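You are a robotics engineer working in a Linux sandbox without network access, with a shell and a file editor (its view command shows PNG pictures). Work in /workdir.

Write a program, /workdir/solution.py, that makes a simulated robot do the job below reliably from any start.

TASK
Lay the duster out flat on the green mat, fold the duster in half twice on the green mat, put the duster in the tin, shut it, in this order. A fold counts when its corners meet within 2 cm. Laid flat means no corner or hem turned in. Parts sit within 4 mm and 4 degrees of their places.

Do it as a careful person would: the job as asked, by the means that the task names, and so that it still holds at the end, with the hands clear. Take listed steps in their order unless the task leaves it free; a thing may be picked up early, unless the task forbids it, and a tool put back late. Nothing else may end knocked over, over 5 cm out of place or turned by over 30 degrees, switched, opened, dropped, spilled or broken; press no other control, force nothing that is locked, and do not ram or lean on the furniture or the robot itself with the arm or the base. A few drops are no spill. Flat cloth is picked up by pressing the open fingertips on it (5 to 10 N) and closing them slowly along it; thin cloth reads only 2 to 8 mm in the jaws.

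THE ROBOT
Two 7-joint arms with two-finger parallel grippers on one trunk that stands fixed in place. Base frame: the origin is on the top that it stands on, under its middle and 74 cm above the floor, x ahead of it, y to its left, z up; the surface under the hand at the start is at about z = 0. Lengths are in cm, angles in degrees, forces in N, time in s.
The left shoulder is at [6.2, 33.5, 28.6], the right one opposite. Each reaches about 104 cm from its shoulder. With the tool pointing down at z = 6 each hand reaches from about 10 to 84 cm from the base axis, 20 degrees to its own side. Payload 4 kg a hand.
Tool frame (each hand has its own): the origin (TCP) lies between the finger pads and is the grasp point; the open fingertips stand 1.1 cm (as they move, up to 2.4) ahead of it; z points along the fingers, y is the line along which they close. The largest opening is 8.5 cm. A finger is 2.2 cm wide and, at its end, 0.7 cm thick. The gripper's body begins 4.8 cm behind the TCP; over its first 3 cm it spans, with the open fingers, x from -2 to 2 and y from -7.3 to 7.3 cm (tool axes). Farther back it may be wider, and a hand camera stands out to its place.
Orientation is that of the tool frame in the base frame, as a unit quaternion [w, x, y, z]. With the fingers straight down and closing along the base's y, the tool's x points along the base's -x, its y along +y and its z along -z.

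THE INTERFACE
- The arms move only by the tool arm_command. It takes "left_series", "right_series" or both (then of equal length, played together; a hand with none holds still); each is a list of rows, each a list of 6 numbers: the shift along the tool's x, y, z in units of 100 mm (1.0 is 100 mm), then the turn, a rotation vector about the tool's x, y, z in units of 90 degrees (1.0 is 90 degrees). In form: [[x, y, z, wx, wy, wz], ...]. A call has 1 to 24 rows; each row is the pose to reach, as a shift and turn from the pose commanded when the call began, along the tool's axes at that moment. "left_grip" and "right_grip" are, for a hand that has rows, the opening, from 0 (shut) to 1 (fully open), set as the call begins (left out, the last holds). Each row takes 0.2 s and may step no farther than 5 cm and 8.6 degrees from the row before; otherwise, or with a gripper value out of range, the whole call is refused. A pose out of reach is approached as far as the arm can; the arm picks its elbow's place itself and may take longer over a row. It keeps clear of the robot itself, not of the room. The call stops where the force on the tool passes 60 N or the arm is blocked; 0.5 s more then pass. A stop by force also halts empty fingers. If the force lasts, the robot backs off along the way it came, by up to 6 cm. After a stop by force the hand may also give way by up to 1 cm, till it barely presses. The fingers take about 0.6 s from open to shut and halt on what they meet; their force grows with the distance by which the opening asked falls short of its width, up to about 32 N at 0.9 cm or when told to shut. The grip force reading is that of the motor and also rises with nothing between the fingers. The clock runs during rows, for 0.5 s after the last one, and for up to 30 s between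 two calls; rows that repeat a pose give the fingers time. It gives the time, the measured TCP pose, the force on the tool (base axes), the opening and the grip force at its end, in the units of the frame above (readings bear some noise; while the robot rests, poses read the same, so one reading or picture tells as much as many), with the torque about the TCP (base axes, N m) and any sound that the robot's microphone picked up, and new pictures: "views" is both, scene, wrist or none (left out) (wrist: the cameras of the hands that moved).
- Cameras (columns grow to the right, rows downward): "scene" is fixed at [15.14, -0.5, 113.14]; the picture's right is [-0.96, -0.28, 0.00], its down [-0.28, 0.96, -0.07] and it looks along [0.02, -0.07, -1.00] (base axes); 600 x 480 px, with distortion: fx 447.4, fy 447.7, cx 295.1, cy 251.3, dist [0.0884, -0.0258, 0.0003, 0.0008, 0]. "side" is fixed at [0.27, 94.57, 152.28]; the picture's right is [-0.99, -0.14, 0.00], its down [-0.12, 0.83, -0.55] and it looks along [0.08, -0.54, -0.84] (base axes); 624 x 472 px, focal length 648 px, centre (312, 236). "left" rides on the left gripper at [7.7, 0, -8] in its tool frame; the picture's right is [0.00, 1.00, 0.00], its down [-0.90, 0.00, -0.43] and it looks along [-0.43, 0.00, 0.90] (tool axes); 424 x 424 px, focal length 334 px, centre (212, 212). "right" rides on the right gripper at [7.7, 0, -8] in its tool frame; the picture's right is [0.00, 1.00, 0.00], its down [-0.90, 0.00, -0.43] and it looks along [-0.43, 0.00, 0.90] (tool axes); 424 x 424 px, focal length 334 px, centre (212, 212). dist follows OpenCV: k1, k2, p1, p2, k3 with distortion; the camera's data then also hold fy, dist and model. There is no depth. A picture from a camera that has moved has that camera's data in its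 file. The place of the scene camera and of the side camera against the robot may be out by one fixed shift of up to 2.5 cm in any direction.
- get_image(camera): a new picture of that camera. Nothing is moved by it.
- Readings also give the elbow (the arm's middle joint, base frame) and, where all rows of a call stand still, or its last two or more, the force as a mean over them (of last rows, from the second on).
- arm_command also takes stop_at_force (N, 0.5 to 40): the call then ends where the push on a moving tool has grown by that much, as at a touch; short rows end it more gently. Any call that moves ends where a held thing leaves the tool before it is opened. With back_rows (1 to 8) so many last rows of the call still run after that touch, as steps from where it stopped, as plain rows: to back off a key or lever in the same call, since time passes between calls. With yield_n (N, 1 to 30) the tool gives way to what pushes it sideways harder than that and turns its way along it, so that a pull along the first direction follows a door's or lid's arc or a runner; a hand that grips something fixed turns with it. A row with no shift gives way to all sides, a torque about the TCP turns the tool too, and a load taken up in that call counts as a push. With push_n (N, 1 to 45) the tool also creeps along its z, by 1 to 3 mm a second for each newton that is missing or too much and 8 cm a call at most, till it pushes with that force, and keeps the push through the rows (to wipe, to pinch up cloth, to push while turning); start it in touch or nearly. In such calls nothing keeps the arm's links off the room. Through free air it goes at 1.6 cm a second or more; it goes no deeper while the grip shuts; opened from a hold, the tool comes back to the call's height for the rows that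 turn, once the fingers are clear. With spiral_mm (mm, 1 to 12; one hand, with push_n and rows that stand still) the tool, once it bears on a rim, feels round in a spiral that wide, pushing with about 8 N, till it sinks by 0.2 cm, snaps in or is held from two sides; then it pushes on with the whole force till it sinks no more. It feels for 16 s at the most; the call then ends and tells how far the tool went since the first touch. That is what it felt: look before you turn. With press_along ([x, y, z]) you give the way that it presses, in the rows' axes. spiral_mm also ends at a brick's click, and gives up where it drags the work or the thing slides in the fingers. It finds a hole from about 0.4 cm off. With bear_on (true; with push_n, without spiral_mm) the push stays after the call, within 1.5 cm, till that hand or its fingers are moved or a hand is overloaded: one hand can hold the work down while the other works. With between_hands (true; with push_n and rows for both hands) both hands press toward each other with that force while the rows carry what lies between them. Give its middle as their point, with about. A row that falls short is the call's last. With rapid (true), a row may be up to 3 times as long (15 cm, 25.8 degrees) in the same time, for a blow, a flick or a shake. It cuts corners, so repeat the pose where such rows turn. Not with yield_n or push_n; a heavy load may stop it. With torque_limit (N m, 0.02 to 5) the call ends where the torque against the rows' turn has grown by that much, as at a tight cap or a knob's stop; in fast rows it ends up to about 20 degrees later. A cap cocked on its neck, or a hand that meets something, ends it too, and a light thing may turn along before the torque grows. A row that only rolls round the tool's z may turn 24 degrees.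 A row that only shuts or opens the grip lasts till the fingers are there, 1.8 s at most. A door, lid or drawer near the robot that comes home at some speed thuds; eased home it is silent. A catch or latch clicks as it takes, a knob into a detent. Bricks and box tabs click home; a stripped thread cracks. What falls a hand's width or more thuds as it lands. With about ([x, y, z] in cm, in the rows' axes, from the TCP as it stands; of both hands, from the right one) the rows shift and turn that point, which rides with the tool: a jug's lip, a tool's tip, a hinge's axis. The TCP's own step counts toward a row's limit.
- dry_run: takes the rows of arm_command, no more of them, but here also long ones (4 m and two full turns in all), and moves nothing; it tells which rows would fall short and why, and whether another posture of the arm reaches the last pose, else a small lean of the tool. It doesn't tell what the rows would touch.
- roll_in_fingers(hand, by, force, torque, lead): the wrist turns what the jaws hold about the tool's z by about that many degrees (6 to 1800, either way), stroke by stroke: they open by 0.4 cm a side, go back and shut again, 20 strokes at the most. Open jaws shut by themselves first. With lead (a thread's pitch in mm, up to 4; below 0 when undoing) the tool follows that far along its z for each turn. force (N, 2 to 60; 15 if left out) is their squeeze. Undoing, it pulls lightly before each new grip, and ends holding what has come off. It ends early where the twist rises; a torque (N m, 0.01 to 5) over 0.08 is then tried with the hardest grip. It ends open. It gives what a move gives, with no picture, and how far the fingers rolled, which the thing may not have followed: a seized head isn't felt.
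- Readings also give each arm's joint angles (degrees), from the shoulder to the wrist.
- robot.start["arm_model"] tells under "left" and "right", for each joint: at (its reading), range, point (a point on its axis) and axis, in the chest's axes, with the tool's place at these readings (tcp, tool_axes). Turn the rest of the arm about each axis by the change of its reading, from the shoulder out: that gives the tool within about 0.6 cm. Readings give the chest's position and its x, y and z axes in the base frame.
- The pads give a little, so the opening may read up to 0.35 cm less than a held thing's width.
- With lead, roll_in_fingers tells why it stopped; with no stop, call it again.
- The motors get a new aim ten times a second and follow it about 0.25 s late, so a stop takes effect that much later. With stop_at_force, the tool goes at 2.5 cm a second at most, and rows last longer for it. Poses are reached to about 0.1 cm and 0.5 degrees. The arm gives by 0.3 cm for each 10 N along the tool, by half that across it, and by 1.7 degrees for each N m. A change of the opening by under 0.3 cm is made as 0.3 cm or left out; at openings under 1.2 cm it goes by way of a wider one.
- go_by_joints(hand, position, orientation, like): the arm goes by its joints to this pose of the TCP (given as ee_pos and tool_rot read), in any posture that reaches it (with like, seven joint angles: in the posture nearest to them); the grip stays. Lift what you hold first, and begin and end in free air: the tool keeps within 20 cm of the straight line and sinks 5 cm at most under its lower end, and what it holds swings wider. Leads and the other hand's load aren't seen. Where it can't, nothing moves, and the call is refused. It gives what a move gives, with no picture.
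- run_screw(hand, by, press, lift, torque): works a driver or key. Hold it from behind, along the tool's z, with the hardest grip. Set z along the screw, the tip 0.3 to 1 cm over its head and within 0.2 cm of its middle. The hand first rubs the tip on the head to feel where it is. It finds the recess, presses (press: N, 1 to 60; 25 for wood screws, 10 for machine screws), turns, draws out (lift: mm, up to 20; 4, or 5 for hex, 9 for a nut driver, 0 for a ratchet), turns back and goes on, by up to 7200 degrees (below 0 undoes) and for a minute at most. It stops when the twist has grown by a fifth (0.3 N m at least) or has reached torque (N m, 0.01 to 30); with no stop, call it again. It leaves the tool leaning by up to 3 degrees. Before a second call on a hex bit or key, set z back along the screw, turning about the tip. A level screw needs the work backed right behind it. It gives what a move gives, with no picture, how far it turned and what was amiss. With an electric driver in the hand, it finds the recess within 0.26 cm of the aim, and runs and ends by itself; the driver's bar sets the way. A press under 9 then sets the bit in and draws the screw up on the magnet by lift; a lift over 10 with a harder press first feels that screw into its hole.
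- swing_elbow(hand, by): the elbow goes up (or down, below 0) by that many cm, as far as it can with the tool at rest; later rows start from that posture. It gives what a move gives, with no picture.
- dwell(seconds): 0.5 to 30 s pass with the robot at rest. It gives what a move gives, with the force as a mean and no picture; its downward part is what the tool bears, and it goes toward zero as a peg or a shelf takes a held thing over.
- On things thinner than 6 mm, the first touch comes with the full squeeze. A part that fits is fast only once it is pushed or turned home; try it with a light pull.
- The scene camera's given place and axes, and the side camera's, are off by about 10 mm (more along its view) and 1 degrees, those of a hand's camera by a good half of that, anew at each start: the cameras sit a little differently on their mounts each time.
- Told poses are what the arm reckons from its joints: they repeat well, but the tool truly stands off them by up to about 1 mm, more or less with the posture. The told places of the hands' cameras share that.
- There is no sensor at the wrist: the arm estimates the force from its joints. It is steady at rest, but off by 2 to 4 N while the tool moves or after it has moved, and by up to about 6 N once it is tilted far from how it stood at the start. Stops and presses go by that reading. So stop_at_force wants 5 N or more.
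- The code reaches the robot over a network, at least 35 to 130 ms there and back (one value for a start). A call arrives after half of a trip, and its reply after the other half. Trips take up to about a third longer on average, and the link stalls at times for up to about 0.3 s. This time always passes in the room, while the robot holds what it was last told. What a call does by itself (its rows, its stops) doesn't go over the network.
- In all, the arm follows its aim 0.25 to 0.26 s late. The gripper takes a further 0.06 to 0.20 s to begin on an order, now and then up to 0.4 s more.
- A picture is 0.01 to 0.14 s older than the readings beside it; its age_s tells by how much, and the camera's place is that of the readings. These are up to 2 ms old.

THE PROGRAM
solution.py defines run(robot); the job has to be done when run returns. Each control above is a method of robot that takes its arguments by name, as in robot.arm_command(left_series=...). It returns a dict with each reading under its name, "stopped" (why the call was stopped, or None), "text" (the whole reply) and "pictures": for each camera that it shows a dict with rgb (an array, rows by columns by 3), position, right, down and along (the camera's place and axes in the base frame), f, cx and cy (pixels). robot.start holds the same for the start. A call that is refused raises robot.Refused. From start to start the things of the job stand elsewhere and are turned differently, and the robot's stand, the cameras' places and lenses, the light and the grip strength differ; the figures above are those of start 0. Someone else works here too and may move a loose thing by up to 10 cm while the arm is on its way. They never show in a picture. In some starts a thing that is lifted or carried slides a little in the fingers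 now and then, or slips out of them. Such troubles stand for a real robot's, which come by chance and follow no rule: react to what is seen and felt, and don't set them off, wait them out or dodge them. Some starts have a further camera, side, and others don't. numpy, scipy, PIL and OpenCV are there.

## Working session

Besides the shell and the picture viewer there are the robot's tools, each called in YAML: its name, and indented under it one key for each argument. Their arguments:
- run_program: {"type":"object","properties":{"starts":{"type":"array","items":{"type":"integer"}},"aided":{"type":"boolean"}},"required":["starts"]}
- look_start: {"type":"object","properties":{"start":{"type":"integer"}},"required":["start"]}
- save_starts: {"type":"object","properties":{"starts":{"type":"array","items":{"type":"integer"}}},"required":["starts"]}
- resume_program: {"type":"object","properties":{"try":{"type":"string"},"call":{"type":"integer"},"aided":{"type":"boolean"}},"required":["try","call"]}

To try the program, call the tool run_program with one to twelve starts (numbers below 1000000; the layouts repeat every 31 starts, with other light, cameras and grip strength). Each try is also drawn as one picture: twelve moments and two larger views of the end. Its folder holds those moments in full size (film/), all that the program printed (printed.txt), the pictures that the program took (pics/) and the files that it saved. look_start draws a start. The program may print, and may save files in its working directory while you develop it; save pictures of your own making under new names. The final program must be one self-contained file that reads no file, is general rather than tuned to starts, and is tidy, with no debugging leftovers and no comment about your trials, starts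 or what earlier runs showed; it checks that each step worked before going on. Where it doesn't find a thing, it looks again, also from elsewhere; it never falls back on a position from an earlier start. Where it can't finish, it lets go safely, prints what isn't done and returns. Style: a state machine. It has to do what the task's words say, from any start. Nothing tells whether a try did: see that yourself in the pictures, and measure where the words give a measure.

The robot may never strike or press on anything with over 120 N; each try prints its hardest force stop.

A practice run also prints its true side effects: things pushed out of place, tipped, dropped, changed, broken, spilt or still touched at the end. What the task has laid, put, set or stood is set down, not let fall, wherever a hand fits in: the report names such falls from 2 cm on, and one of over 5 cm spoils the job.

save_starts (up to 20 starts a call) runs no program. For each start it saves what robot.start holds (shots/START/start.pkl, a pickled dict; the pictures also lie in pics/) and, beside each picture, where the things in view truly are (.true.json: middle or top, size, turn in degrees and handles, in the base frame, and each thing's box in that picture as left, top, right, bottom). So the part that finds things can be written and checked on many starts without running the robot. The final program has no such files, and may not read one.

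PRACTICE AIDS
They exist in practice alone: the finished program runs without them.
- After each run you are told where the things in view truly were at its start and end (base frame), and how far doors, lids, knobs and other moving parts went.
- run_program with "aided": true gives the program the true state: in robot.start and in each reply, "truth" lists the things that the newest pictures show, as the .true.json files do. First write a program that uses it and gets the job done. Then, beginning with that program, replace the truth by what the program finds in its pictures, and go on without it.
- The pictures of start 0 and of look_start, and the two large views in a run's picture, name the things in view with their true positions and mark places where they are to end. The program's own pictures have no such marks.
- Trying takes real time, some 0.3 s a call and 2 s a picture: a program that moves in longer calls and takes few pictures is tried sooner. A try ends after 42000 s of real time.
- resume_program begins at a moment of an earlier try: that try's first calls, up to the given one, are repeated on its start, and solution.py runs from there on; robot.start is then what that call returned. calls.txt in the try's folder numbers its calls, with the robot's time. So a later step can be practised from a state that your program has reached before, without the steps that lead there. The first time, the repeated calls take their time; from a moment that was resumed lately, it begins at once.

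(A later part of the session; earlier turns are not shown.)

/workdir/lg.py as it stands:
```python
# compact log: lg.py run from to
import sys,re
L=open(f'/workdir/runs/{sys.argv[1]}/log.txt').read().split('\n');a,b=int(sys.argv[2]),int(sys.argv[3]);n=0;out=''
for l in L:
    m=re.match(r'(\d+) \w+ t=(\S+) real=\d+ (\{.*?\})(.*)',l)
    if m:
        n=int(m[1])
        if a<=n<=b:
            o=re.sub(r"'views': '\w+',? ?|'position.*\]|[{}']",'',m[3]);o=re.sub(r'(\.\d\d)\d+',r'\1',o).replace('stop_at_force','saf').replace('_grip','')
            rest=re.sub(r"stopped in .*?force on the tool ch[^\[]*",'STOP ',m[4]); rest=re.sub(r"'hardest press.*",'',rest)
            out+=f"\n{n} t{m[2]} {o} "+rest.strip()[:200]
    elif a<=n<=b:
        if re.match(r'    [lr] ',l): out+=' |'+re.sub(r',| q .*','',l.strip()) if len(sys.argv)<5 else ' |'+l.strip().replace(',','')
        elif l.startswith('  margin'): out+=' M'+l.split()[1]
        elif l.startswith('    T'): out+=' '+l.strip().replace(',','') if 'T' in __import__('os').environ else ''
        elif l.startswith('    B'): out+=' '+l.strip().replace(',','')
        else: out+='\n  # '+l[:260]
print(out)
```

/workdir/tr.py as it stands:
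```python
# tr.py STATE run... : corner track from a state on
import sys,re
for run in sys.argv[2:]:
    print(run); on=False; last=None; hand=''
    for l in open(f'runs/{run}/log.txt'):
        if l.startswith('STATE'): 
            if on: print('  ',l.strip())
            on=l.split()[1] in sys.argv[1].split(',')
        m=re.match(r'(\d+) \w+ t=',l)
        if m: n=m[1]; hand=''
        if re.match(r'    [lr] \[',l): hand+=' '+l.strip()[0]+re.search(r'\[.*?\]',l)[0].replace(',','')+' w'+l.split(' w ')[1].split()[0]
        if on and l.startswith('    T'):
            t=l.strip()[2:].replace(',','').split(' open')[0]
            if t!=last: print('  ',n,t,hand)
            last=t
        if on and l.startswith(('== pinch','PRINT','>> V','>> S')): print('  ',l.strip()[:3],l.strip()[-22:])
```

```bash
cd /workdir; for s in 128 141 144 146 126 129 135 140; do echo "== $s"; n=$(grep -m1 "^STATE shut" runs/040_start$s/log.txt | awk '{print $5}'); python3 lg.py 040_start$s $((n+1)) 999 | cut -c1-210 | grep -v "right: 1.0\|right: 0.58\|hand: right\|follow \[R(\[.*t5.0\|lies_in\|STATE\|put_lid" | sed 's/B tin \[[^B]*//' ; done | cut -c1-170 | head -120
```

```text
== 128

212 t466.9   |r [23.94 -44.59 23.27] F [-0.3 0.2 -1.2] w 8.48 0.0 B tin lid [27.8 -41.8 1.8] -78.0 0
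  # == follow [R([27.92, -42.01] 12.6 [18.4, 18.4] t1.5) [.]] -> 1.00 M2.2
214 t472.1 saf: 6  |r [28.02 -42.1 4.08] F [1.6 1.7 -0.7] w 5.0 0.0 M0.7
215 t473.7 right: 0.0  |r [28.03 -42.1 4.11] F [-0.1 0.2 -0.1] w 2.76 29.5 M1.8
216 t475.6  stopped in row 7 (right hand): the held thing left the tool; the commanded pose is now the measured one |r [31.3 -35.78 10.24] F [0.9 1.9 0.0] w 0.0 24.4
  # == seat_lid [. right [27.8, -42.1, 1.8, -15.1, 5.1, -1.1] [41.9, -15.1, 6.1, 13.8, 5.0, 1.5]] -> False
218 t478.2   |r [31.26 -35.72 18.31] F [-0.7 -0.2 -2.1] w 4.96 0.0
220 t481.3   |r [37.13 -13.85 26.81] F [-0.1 -1.6 -3.2] w 8.52 0.1 B tin lid [28.8 -39.9 1.8] -74.0 0
222 t485.5   |r [27.97 -37.1 23.36] F [0.7 0.4 -2.5] w 8.52 0.1 B tin lid [28.8 -39.9 1.8] -74.0 0
  # == follow [R([28.86, -39.95] 16.8 [18.4, 18.4] t1.5) [.]] -> 1.00 M2.3
224 t490.5 saf: 6  |r [29.02 -39.97 4.1] F [-0.6 0.9 -0.1] w 5.04 0.2 M0.7
225 t491.9 right: 0.0  |r [29.03 -39.98 4.12] F [1.1 1.1 0.8] w 2.84 29.8 M1.9
226 t495.6   |r [42.02 -15.14 10.3] F [-1.2 0.2 -2.9] w 2.84 30.0 M0.6
227 t497.4 saf: 6 STOP |r [42.07 -15.08 8.42] F [0.5 2.5 -0.8] w 2.84 29.8
228 t498.7 push_n: 7.1  |r [42.06 -15.08 8.41] F [0.4 -0.2 5.4] M [-0.28 0.0 0.09] w 2.84 30.2
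  # == seat_lid [. right [28.9, -39.9, 1.8, -30.0, 4.4, -2.4] [41.8, -15.1, 6.1, -5.4, 4.9, -0.3]] -> True M0.7
230 t501.9   |r [41.96 -15.12 16.06] F [-0.8 -0.1 -2.7] w 5.04 0.0
232 t504.2   |r [36.85 -14.98 27.61] F [0.0 -0.6 -1.1] w 8.52 0.0 B tin lid [41.8 -15.0 6.1] -49.0 0
  # == follow [R([41.93, -15.1] 41.4 [18.4, 18.4] t5.8) [.]] -> 1.00
  # 
== 141

208 t431.7   |r [37.22 -39.74 23.32] F [0.4 0.1 -1.2] w 8.47 0.1 B tin lid [41.7 -38.4 1.8] 111.0 0
  # == follow [R([41.83, -38.45] 20.8 [18.5, 18.5] t1.5) [.]] -> 1.00
210 t436.0 saf: 6  |r [41.73 -38.42 3.98] F [-1.3 -1.4 1.8] w 4.96 0.2 M0.6
211 t437.6 right: 0.0  |r [41.77 -38.39 4.04] F [-0.7 -0.3 0.7] w 0.0 18.7 M0.6
213 t440.2   |r [41.73 -38.37 12.07] F [2.8 -1.7 -1.9] w 5.03 0.1
215 t443.5   |r [31.93 -13.66 26.82] F [1.2 -0.3 -0.3] w 8.51 0.0 B tin lid [48.1 -45.8 1.8] 111.0 0
218 t450.2   |r [36.99 -39.66 23.42] F [1.1 -0.7 -0.3] w 8.51 0.0 B tin lid [48.1 -45.8 1.8] 111.0 0
  # == follow [R([48.07, -45.77] 21.2 [18.5, 18.5] t1.5) [.]] -> 1.00
220 t452.7   |r [43.36 -47.06 23.34] F [0.3 -0.8 0.5] w 8.51 0.1 B tin lid [48.1 -45.8 1.8] 111.0 0
  # == follow [R([48.16, -45.89] 21.1 [18.5, 18.5] t1.5) [.]] -> 1.00
222 t456.7 saf: 6  |r [48.07 -45.92 4.02] F [1.6 -2.2 0.2] w 5.03 0.1 M0.6
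223 t458.6 right: 0.0  |r [48.11 -45.94 4.05] F [1.0 -1.7 1.1] w 2.81 23.5 M2.7
224 t462.7   |r [36.88 -12.24 10.15] F [1.5 -1.0 -1.3] w 2.81 23.6 M0.5
225 t464.5 saf: 6 STOP |r [36.85 -12.36 8.32] F [-1.5 0.2 0.7] w 2.81 24.1
226 t465.7 push_n: 8.7  |r [36.85 -12.35 8.32] F [-3.0 -0.8 8.0] M [-0.03 -0.11 0.31] w 2.81 23.5
  # == seat_lid [. right [48.1, -45.9, 1.8, 14.9, -0.1, 0.2] [36.9, -12.3, 6.1, 1.4, -0.1, 0.2]] -> True M0.6
228 t468.5   |r [36.88 -12.33 15.99] F [1.5 0.6 0.8] w 5.0 0.1
230 t470.8   |r [31.91 -12.28 27.7] F [1.0 -0.7 -0.1] w 8.51 0.1 B tin lid [36.9 -12.4 6.1] 97.0 0
  # == follow [R([36.91, -12.26] 7.1 [18.5, 18.5] t5.8) [.]] -> 1.00
  # 
== 144

215 t444.6   |r [37.31 -41.43 23.5] F [-0.6 -1.3 1.5] w 8.52 0.2 B tin lid [39.7 -37.2 1.8] -146.0 0
  # == follow [R([39.77, -37.27] 33.3 [18.5, 18.5] t1.5) [.]] -> 1.00
217 t448.8 saf: 6  |r [39.7 -37.33 3.99] F [-0.8 -1.4 2.3] w 5.0 0.0 M0.6
218 t450.1 right: 0.0  |r [39.75 -37.29 4.01] F [-1.2 -2.6 3.6] w 2.8 24.4 M2.6
219 t452.6  stopped in row 11 (right hand): the held thing left the tool; the commanded pose is now the measured one |r [43.57 -21.05 10.16] F [-1.1 -3.1 1.3] w 0.0 20.2
  # == seat_lid [. right [39.7, -37.3, 1.7, 59.6, 0.2, 0.1] [49.1, 2.0, 6.0, 15.1, 0.2, -0.1]] -> False
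221 t455.1   |r [43.57 -20.99 18.18] F [1.3 0.1 1.3] w 5.04 0.1
223 t457.7   |r [45.57 -1.52 26.76] F [-0.5 -1.0 1.9] w 8.52 0.0 B tin lid [42.4 -25.8 1.8] -160.0 0
226 t464.3   |r [36.26 -40.73 23.35] F [0.2 -1.0 0.3] w 8.52 0.0 B tin lid [42.4 -25.8 1.8] -160.0 0
  # == follow [R([42.49, -26.02] 19.3 [18.5, 18.5] t1.5) [.]] -> 0.71
228 t466.8   |r [38.89 -29.44 23.36] F [-0.1 -1.6 1.3] w 8.52 0.1 B tin lid [42.4 -25.8 1.8] -160.0 0
  # == follow [R([42.46, -25.83] 19.4 [18.5, 18.5] t1.5) [.]] -> 1.00
230 t470.8 saf: 6  |r [42.44 -25.78 4.0] F [-0.9 -2.7 1.5] w 5.04 0.0 M0.6
231 t472.2 right: 0.0  |r [42.44 -25.77 4.02] F [-1.2 -2.2 2.1] w 2.8 24.9 M2.6
232 t475.8   |r [49.06 2.03 10.26] F [-0.1 -1.8 1.2] w 2.8 25.1 M0.5
233 t477.6 saf: 6 STOP |r [49.12 2.07 8.32] F [-0.5 -1.5 2.2] w 2.8 24.9
234 t478.8 push_n: 11.2  |r [49.11 2.06 8.32] F [-1.3 -3.0 9.4] M [0.24 -0.03 0.23] w 2.8 24.9
  # == seat_lid [. right [42.4, -25.8, 1.7, 44.8, -0.1, 0.3] [49.1, 2.0, 6.0, 14.3, 0.0, 0.3]] -> True M0.6
236 t481.5   |r [49.11 1.98 15.78] F [-1.8 -1.6 1.3] w 5.0 0.0
238 t483.7   |r [44.3 0.73 27.64] F [-0.7 0.5 0.3] w 8.52 0.0 B tin lid [49.1 2.0 6.1] 168.0 0
  # == follow [R([49.08, 2.04] 78.2 [18.5, 18.5] t5.8) [.]] -> 1.00
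  # 
== 146

204 t445.1   |r [30.09 -44.05 23.38] F [-1.1 1.1 0.7] w 8.53 0.1 B tin lid [34.8 -42.9 1.8] 176.0 0
  # == follow [R([34.84, -42.91] 85.9 [18.3, 18.3] t1.5) [.]] -> 1.00
206 t449.4 saf: 6  |r [34.84 -42.95 4.0] F [-0.9 -1.0 0.8] w 5.05 0.2 M0.6
207 t450.6 right: 0.0  |r [34.88 -42.91 4.0] F [-0.5 0.0 -0.2] w 2.85 39.2 M2.6
208 t454.2   |r [36.7 -13.94 10.25] F [-1.4 0.5 -1.7] w 2.79 38.9 M0.5
209 t455.7 saf: 6 STOP |r [36.75 -13.95 8.98] F [-1.3 -0.8 0.8] w 2.79 38.3 M1.6
210 t459.1  stopped in row 15 (right hand): the held thing left the tool; the commanded pose is now the measured one |r [34.95 -42.91 7.49] F [-0.2 -0.2 0.3] w 0.0 30.7
  # == seat_lid [. right [34.9, -42.9, 1.7, 14.9, -0.0, 0.1] [36.8, -13.9, 6.0, 23.6, -0.0, 0.1]] -> False
212 t461.7   |r [34.98 -42.97 15.54] F [-1.6 -1.3 -0.7] w 5.05 0.1
213 t462.5   |r [34.97 -42.96 18.32] F [-2.1 0.5 1.7] w 5.05 0.0
216 t468.8   |r [31.96 -15.23 26.87] F [0.3 -2.4 -0.6] w 8.53 0.1 B tin lid [35.0 -41.6 1.8] 172.0 0
219 t476.9   |r [30.01 -44.22 23.36] F [-0.4 -0.8 0.9] w 8.53 0.0 B tin lid [35.0 -41.6 1.8] 172.0 0
  # == follow [R([35.01, -41.67] 82.1 [18.3, 18.3] t1.5) [.]] -> 1.00
221 t481.1 saf: 6  |r [35.04 -41.61 4.05] F [0.4 -1.7 0.1] w 5.05 0.0 M0.6
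222 t482.4 right: 0.0  |r [35.02 -41.61 4.04] F [0.2 0.2 0.2] w 2.79 38.7 M2.7
223 t486.0   |r [36.8 -13.89 10.08] F [-1.2 0.3 -1.2] w 2.79 38.4 M0.5
224 t487.8 saf: 6 STOP |r [36.79 -13.95 8.32] F [-0.5 0.4 -0.1] w 2.79 39.2
225 t488.9 push_n: 8.8  |r [36.78 -13.94 8.32] F [-1.3 0.0 7.6] M [-0.27 -0.17 -0.02] w 2.79 38.7
  # == seat_lid [. right [35.0, -41.6, 1.7, 15.1, -0.1, -0.4] [36.8, -13.9, 6.0, 27.5, 0.0, -0.4]] -> True M0.6
227 t491.7   |r [36.78 -13.89 16.01] F [-3.0 0.1 -1.1] w 4.99 0.0
229 t493.9   |r [32.42 -16.47 27.61] F [-2.3 -1.0 -0.9] w 8.53 0.1 B tin lid [36.8 -13.9 6.1] -175.0 0
  # == follow [R([36.81, -13.99] 4.3 [18.3, 18.3] t5.8) [.]] -> 1.00
  # 
== 126

206 t459.3   |r [22.74 -45.27 23.32] F [-1.7 1.3 1.3] w 8.51 0.1 B tin lid [27.0 -42.7 1.8] 136.0 0
  # == follow [R([26.87, -42.69] 46.3 [18.4, 18.4] t1.5) [.]] -> 1.00
208 t464.2 saf: 6  |r [27.27 -42.59 4.18] F [-2.0 1.5 1.1] w 5.0 0.1 M0.8
209 t465.7 right: 0.0  |r [27.27 -42.62 4.19] F [-1.1 1.7 2.7] w 2.75 32.9 M2.4
210 t469.8   |r [42.57 -12.13 10.25] F [-2.0 0.9 -3.1] w 2.75 33.1 M0.7
211 t471.6 saf: 6 STOP |r [42.69 -12.16 8.5] F [-0.8 2.7 2.1] w 2.75 33.0
212 t472.8 push_n: 6.9  |r [42.71 -12.14 8.49] F [-2.4 1.3 6.8] M [-0.42 -0.31 -0.06] w 2.75 33.2
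  # == seat_lid [. right [26.9, -42.7, 1.9, 15.1, 9.6, 2.4] [42.3, -12.1, 6.2, -9.0, 9.8, -1.7]] -> True M0.8
214 t476.3   |r [42.65 -12.14 16.22] F [-2.4 -0.4 0.1] w 4.96 0.1
216 t479.1   |r [37.53 -10.83 27.6] F [-1.7 0.5 0.1] w 8.51 0.2 B tin lid [42.4 -12.0 6.1] 112.0 0
  # == follow [R([42.25, -12.18] 22.2 [18.4, 18.4] t5.8) [.]] -> 1.00
  # 
== 129

207 t453.2   |r [33.84 -33.01 23.41] F [-0.8 1.3 -0.4] w 8.51 0.1 B tin lid [37.2 -36.5 1.8] -63.0 0
  # == follow [R([37.14, -36.42] 26.8 [18.5, 18.5] t1.5) [.]] -> 1.00
209 t457.4 saf: 6  |r [37.13 -36.4 4.08] F [-0.3 -0.7 1.0] w 5.04 0.1 M0.7
210 t458.6 right: 0.0  |r [37.14 -36.37 4.11] F [-1.5 2.9 0.8] w 2.83 27.1 M2.7
211 t462.3   |r [45.11 -8.4 10.23] F [-1.5 0.2 -0.5] w 2.83 26.9 M0.6
212 t464.2 saf: 6 STOP |r [45.13 -8.49 8.39] F [-2.1 -0.1 0.7] w 2.83 27.2
213 t465.4 push_n: 9.5  |r [45.11 -8.48 8.39] F [-1.7 -1.0 9.2] M [-0.18 0.03 0.01] w 2.83 26.7
  # == seat_lid [. right [37.2, -36.4, 1.8, -44.8, -0.3, 0.2] [45.0, -8.4, 6.1, -84.9, -0.1, 0.4]] -> True M0.7
215 t468.2   |r [45.0 -8.5 16.07] F [-1.9 2.7 2.0] w 5.04 0.0
217 t470.5   |r [43.68 -3.63 27.63] F [-1.9 0.7 1.4] w 8.51 0.0 B tin lid [45.1 -8.6 6.1] -104.0 0
  # == follow [R([45.11, -8.52] 76.5 [18.5, 18.5] t5.8) [.]] -> 1.00
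```

```bash
cd /workdir; for f in runs/040_*/log.txt; do echo $f $(awk '/^STATE/{s=$2} /thing left the tool/{print s, $1}' $f); done; python3 tr.py stow,check_tin 040_start125 040_start145 040_start140| cut -c1-170; python3 lg.py 040_start125 262 283 | cut -c1-150
```

```text
runs/040_start125/log.txt
runs/040_start126/log.txt
runs/040_start128/log.txt shut 216
runs/040_start129/log.txt
runs/040_start135/log.txt
runs/040_start139/log.txt
runs/040_start140/log.txt
runs/040_start141/log.txt
runs/040_start143/log.txt shut 230 shut 241
runs/040_start144/log.txt shut 219
runs/040_start145/log.txt
runs/040_start146/log.txt shut 210
040_start125
   262 [[18.7 30.6 1.4] [17.9 28.0 0.4] [18.3 28.0 0.8] [19.6 30.5 0.3]] top 2.0  r[26.14 18.0 37.86] w8.52
   >>  >> S0
   275 [[18.7 30.7 1.5] [17.9 27.9 0.4] [18.2 28.2 0.8] [19.6 30.5 0.3]] top 3.1  r[24.99 19.41 2.87] w1.04
   276 [[18.7 30.7 1.5] [17.9 27.9 0.4] [18.2 28.2 0.7] [19.6 30.5 0.3]] top 3.2  r[24.98 19.41 3.31] w1.0
   ==  0 10.00 88.89] -> True
   277 [[20.4 25.0 7.2] [20.3 22.4 5.7] [25.3 25.1 0.3] [24.0 26.5 0.3]] top 20.4  r[25.06 22.73 21.31] w1.0
   278 [[35.2 -2.5 8.2] [38.0 -4.6 5.7] [43.5 7.7 0.1] [41.5 7.4 0.5]] top 20.4  r[42.8 -2.38 21.29] w1.04
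   279 [[35.3 -2.5 8.2] [38.4 -2.8 5.5] [43.5 7.7 0.1] [41.6 7.5 0.5]] top 20.4  r[42.82 -2.38 21.28] w1.04
   280 [[35.0 10.1 3.5] [35.9 8.8 1.7] [44.1 12.0 0.1] [42.4 11.8 0.1]] top 16.5  r[40.32 8.44 17.35] w1.04
   281 [[34.9 -1.4 1.0] [34.8 -0.3 1.2] [48.2 9.1 0.1] [37.4 5.1 2.6]] top 6.6  r[44.48 -9.01 3.86] w1.04
   282 [[34.9 -1.4 1.0] [34.7 -0.3 1.2] [48.2 9.1 0.1] [37.4 5.0 2.5]] top 6.6  r[44.76 -10.16 4.22] w3.44
   STATE check_tin after call 283 t 575.8
   285 [[34.9 -1.4 0.9] [34.7 -0.3 1.2] [48.2 9.1 0.1] [37.4 5.0 2.5]] top 6.6  r[39.05 -7.44 26.82] w8.52
   PRI PRINT START OVER
   STATE make_room after call 285 t 578.1
040_start145
   329 [[16.4 28.5 0.9] [17.7 28.9 0.3] [17.5 28.3 0.5] [18.4 29.9 0.3]] top 3.7  r[27.25 18.79 37.77] w8.51
   >>  >> S0
   342 [[16.1 27.1 0.8] [17.6 28.7 0.3] [17.4 28.1 0.4] [18.2 29.7 0.3]] top 3.4  r[24.23 19.43 2.91] w0.36
   343 [[16.0 27.0 0.6] [17.6 28.7 0.3] [17.4 28.2 0.5] [18.2 29.7 0.3]] top 3.7  r[24.11 19.4 3.27] w0.36
   ==  0 10.00 90.48] -> True
   344 [[15.9 27.5 0.5] [17.6 28.7 0.3] [17.5 28.2 0.5] [18.2 29.8 0.3]] top 3.6  r[24.11 19.43 3.24] w5.21
   347 [[16.0 27.5 0.5] [17.6 28.7 0.3] [17.5 28.2 0.5] [18.2 29.7 0.3]] top 3.8  r[18.9 17.16 13.74] w5.81
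   359 [[16.0 27.6 0.8] [17.6 28.7 0.3] [17.4 28.4 0.4] [18.2 29.8 0.3]] top 4.5  r[24.12 21.31 2.91] w0.79
   360 [[16.0 27.6 0.9] [17.6 28.7 0.3] [17.4 28.4 0.4] [18.1 29.8 0.3]] top 5.1  r[24.1 21.29 3.31] w0.53
   ==  0 10.00 90.48] -> True
   361 [[16.8 24.3 12.2] [22.9 20.5 9.9] [18.4 23.7 10.2] [18.9 24.8 10.0]] top 23.0  r[24.11 24.39 21.22] w0.53
   362 [[36.7 -12.0 12.4] [44.6 -10.3 10.2] [38.6 -11.5 10.3] [38.2 -10.3 10.1]] top 23.2  r[42.13 -6.92 21.42] w0.49
   363 [[37.3 -12.5 12.3] [44.9 -10.5 10.3] [39.2 -11.9 10.3] [38.8 -10.8 10.1]] top 23.2  r[42.12 -6.99 21.44] w0.49
   364 [[29.3 -4.1 8.3] [36.9 -2.3 6.1] [30.8 -3.4 6.3] [30.4 -2.2 6.1]] top 19.1  r[34.42 1.16 17.38] w0.49
   365 [[37.3 -14.0 0.7] [48.5 -9.6 0.5] [37.3 -11.8 0.5] [37.3 -10.9 0.5]] top 5.7  r[46.88 -11.87 3.82] w0.49
   366 [[37.0 -13.7 0.6] [48.1 -9.3 0.5] [36.9 -11.5 0.5] [36.9 -10.6 0.6]] top 4.9  r[47.68 -12.73 4.08] w2.87
   PRI PRINT ENOUGH
040_start140
   215 [[17.4 27.9 0.6] [19.0 28.3 0.6] [19.9 28.3 1.2] [17.4 27.2 0.3]] top 3.4  r[19.24 19.62 37.76] w8.51
   >>  >> S0
   228 [[17.5 27.9 0.7] [18.9 28.3 0.6] [19.7 28.0 1.2] [17.4 27.1 0.3]] top 4.1  r[24.07 17.58 2.96] w0.36
   229 [[17.5 27.9 0.7] [18.9 28.3 0.6] [19.7 27.9 1.2] [17.4 27.1 0.3]] top 4.6  r[24.2 17.61 3.38] w0.36
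   ==  0 10.00 88.34] -> True
   230 [[17.4 27.9 0.6] [18.7 28.4 0.6] [19.5 28.0 1.1] [17.4 27.1 0.3]] top 3.2  r[24.21 17.63 3.42] w5.25
   233 [[17.4 27.9 0.6] [18.8 28.4 0.6] [19.5 28.0 1.2] [17.4 27.1 0.3]] top 3.2  r[18.92 15.5 13.77] w5.84
   245 [[17.3 28.0 0.4] [18.6 28.5 0.6] [19.3 28.2 1.2] [17.3 26.9 0.3]] top 4.5  r[24.17 19.59 3.01] w0.4
   246 [[17.4 28.1 0.5] [18.6 28.6 0.6] [19.5 28.2 1.2] [17.3 26.9 0.3]] top 4.8  r[24.27 19.5 3.39] w0.4
   ==  0 10.00 88.34] -> True
   247 [[18.8 23.8 8.8] [20.7 23.7 8.6] [20.6 24.9 10.2] [19.3 21.8 8.8]] top 22.9  r[24.3 22.78 21.27] w0.4
   248 [[31.1 -10.5 8.9] [32.9 -10.0 8.6] [32.4 -9.0 10.2] [32.3 -12.4 8.7]] top 22.9  r[36.69 -10.17 21.3] w0.4
   249 [[31.2 -10.8 8.8] [33.0 -10.1 8.6] [32.5 -9.1 10.2] [32.4 -12.5 8.7]] top 22.9  r[36.69 -10.09 21.27] w0.4
   250 [[27.6 0.5 4.9] [29.5 1.1 4.6] [28.9 2.0 6.3] [28.9 -1.2 4.6]] top 18.9  r[33.32 0.53 17.27] w0.4
   251 [[31.2 -9.9 1.2] [32.9 -9.1 0.9] [33.2 -10.4 1.4] [31.7 -11.1 0.5]] top 6.0  r[39.02 -16.47 4.0] w0.4
   252 [[31.4 -10.0 1.1] [33.1 -9.1 0.9] [33.3 -10.4 1.4] [31.9 -11.2 0.5]] top 5.2  r[39.4 -17.66 4.27] w2.81
   STATE check_tin after call 253 t 525.2
   255 [[31.4 -10.0 1.1] [33.1 -9.2 0.9] [33.3 -10.5 1.4] [31.9 -11.2 0.5]] top 4.2  r[33.31 -15.01 26.87] w8.51
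   STATE shut after call 255 t 527.3

262 t536.2   |r [26.14 18.0 37.86] F [1.5 -0.7 -1.3] w 8.52 0.1 B tin [43.8 -6.3 2.6] 14.0 1 B tin lid [40.9 -32.4 1.8] -85.0 0
  # == find_duster [.] -> Outline(a0.273 open1.00 [Tip([31.9, 15.6] 133 q0.87) Tip([32.0, 30.1] -134 q0.83) Tip([18.5, 30.7] -46 q0.87) Tip([17.7, 15.
  # == misfit [R([24.98, 22.85] -1.1 [14.1, 14.1] t0.0)] -> [0.37 0.89]
  # >> S0 M9.6
263 t540.1 right: 0.61  |r [19.94 17.3 13.78] F [2.1 0.0 1.1] w 5.2 0.1
264 t540.9   |r [19.94 17.29 13.79] F [1.1 0.4 0.0] w 5.2 0.0 B tin [43.8 -6.3 2.6] 14.0 1 B tin lid [40.9 -32.4 1.8] -85.0 0
  # == hover [. right [24.9, 17.4, 0.5, -1.1, -0.1, -5.8] 5.20] -> Outline(a0.168 open0.48 [Tip([17.2, 15.8] 46 q0.92)])
  # == differs [] -> False
265 t542.7 right: 0.61  |r [24.88 17.25 3.77] F [0.6 -1.1 -0.7] w 5.2 0.0
266 t544.2 saf: 5 STOP |r [24.78 17.22 2.52] F [0.0 -1.0 1.7] w 5.24 0.5
267 t545.1 push_n: 9.3  |r [24.78 17.25 2.5] F [-0.5 -2.1 7.8] M [-0.11 0.1 -0.05] w 5.28 1.8
268 t546.3 right: np.float64(0.52), push_n: 9.3  |r [24.82 17.26 2.53] F [-0.3 -8.7 10.2] M [-0.22 0.23 -0.22] w 4.68 5.4
269 t547.5 right: np.float64(0.43), push_n: 9.3  |r [24.91 17.74 2.64] F [0.8 -8.3 8.7] M [-0.12 0.04 -0.06] w 3.8 3.8
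270 t548.6 right: np.float64(0.34), push_n: 9.3  |r [24.91 17.95 2.7] F [0.8 -10.1 9.8] M [-0.03 -0.01 0.01] w 2.96 4.4
271 t549.8 right: np.float64(0.25), push_n: 9.3  |r [24.96 18.67 2.72] F [0.1 -5.7 8.7] M [-0.02 -0.03 -0.1] w 2.16 2.1
272 t550.9 right: np.float64(0.16), push_n: 9.3  |r [24.93 19.04 2.74] F [0.6 -5.1 9.4] M [-0.17 0.29 -0.08] w 1.48 2.7
273 t552.1 right: 0.05, push_n: 3.3  |r [24.9 19.35 2.82] F [1.2 -5.0 4.0] M [0.14 0.02 -0.1] w 1.04 17.2
274 t553.3 right: 0.0, push_n: 2.3  |r [24.99 19.41 2.87] F [0.5 -3.5 3.1] M [0.06 0.21 -0.08] w 1.04 17.2
275 t554.0   |r [24.99 19.41 2.87] F [0.6 -3.4 3.2] w 1.04 17.5 B tin [43.8 -6.3 2.6] 14.0 1 B tin lid [40.9 -32.4 1.8] -85.0 0
276 t554.9   |r [24.98 19.41 3.31] F [1.4 0.9 -2.0] w 1.0 16.9 B tin [43.8 -6.3 2.6] 14.0 1 B tin lid [40.9 -32.4 1.8] -85.0 0
  # == pinch [. right [24.8, 17.5, 0.5, -1.1, -0.1, -5.8] 5.20 10.00 88.89] -> True M6.6
277 t557.3   |r [25.06 22.73 21.31] F [0.2 -0.5 0.2] w 1.0 16.8 B tin [43.8 -6.3 2.6] 14.0 1 B tin lid [40.9 -32.4 1.8] -85.0 0 M11.7
278 t560.5   |r [42.8 -2.38 21.29] F [0.6 1.0 -2.0] w 1.04 17.8 B tin [43.8 -6.3 2.6] 14.0 1 B tin lid [40.9 -32.4 1.8] -85.0 0
279 t561.3   |r [42.82 -2.38 21.28] F [0.6 0.9 -1.7] w 1.04 17.4 B tin [43.8 -6.3 2.6] 14.0 1 B tin lid [40.9 -32.4 1.8] -85.0 0
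  # == follow [R([43.82, -6.21] 13.8 [18.4, 18.4] t5.0) [.]] -> 0.54 M12.9
280 t563.4   |r [40.32 8.44 17.35] F [1.4 0.7 0.8] w 1.04 17.2 B tin [43.8 -6.3 2.6] 14.0 1 B tin lid [40.9 -32.4 1.8] -85.0 0 M4.6
281 t573.4 saf: 12  |r [44.48 -9.01 3.86] F [-0.2 1.4 1.0] w 1.04 17.5 B tin [43.8 -6.3 2.6] 14.0 1 B tin lid [40.9 -32.4 1.8] -85.0 0
282 t574.6 right: 0.40  |r [44.76 -10.16 4.22] F [0.1 1.6 -0.5] w 3.44 0.1 B tin [43.8 -6.3 2.6] 14.0 1 B tin lid [40.9 -32.4 1.8] -85.0 0
283 t575.8   |r [44.76 -10.21 14.19] F [1.7 0.7 -0.9] w 3.44 0.1
  # STATE check_tin after call 283 t 575.8
```

```bash
cd /workdir; python3 c.py 5 320 040_start125 264r 275r 276r 277rs 040_start145 331r 343r 360r 361rs 040_start141 $(ls runs/040_start141/r1[89]*.pkl | sed 's/.*r\(...\).pkl/\1r/' | head -5 | tr '\n' ' ') 040_start129 $(ls runs/040_start129/r1[89]*.pkl | sed 's/.*r\(...\).pkl/\1r/' | head -6 | tail -5| tr '\n' ' ')
```

```text
(no output)
```

View /workdir/m.png

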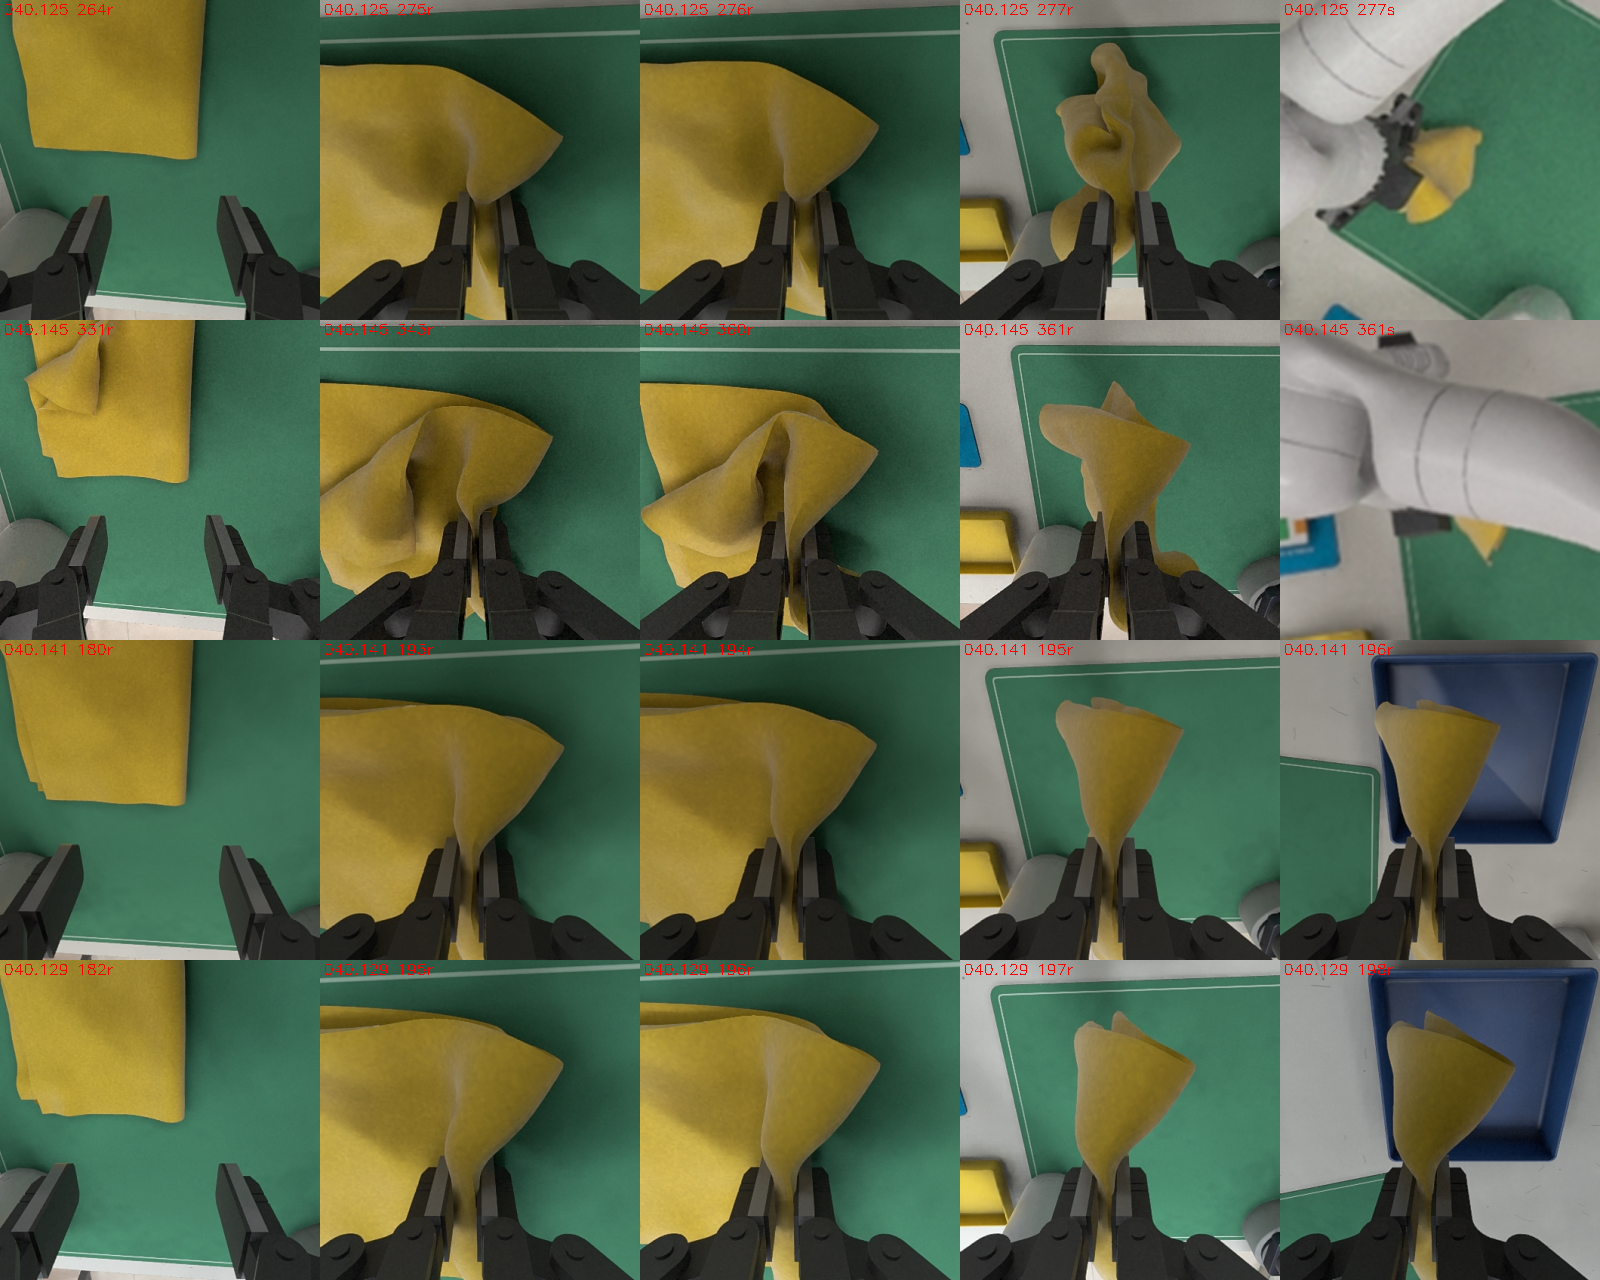

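```bash
cd /workdir; ls; wc -l dev/*.py; cat mk.sh
```

```text
__pycache__
c.py
cal1.pkl
cal31.pkl
cal35.pkl
cal4.pkl
cal8.pkl
common.py
dev
dev_016
dev_025
dev_028
dev_029
dev_030
dev_031
dev_037
dev_038
dev_039
drift.py
e.py
e1.py
e2.py
f19.txt
f3.txt
ff.sh
final.py
k1.py
k2.py
k3.py
k4.py
ld.py
lg.py
m.png
m0.png
m1.png
m2.png
mk.sh
mon.py
o.py
off.py
pics
runs
shots
show.py
show2.py
sl.py
solution.py
st.py
start0
sub.py
t1.py
t10.py
t11.py
t12.py
t13.py
t14.py
t15.py
t16.py
t17.py
t18.py
t19.py
t2.py
t20.py
t3.py
t4.py
t5.py
t6.py
t7.py
t8.py
t9.py
tr.py
v.py
w.py
z.py
   207 dev/arms.py
   122 dev/cloth.py
   229 dev/core.py
    51 dev/eyes.py
    91 dev/fake.py
   151 dev/flat.py
    50 dev/fold.py
    60 dev/fold2.py
    40 dev/fold3.py
    47 dev/fold4.py
     1 dev/full.py
   229 dev/hands.py
    62 dev/lay1.py
    12 dev/lid1.py
   170 dev/main.py
    50 dev/sc1.py
    86 dev/sc2.py
   116 dev/scene.py
   191 dev/sight.py
    28 dev/spy.py
    33 dev/st4.py
    43 dev/st5.py
    24 dev/st6.py
   133 dev/tin.py
   134 dev/tri.py
   100 dev/two.py
    68 dev/x3.py
  2528 total
cd /workdir/dev; cat core.py sight.py cloth.py arms.py eyes.py scene.py hands.py flat.py fold.py tin.py main.py > ../final.py
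if [ -n "$1" ]; then cat ../final.py spy.py x3.py $1.py > ../solution.py; else cp ../final.py ../solution.py; fi; cd ..; python3 -m py_compile solution.py
```

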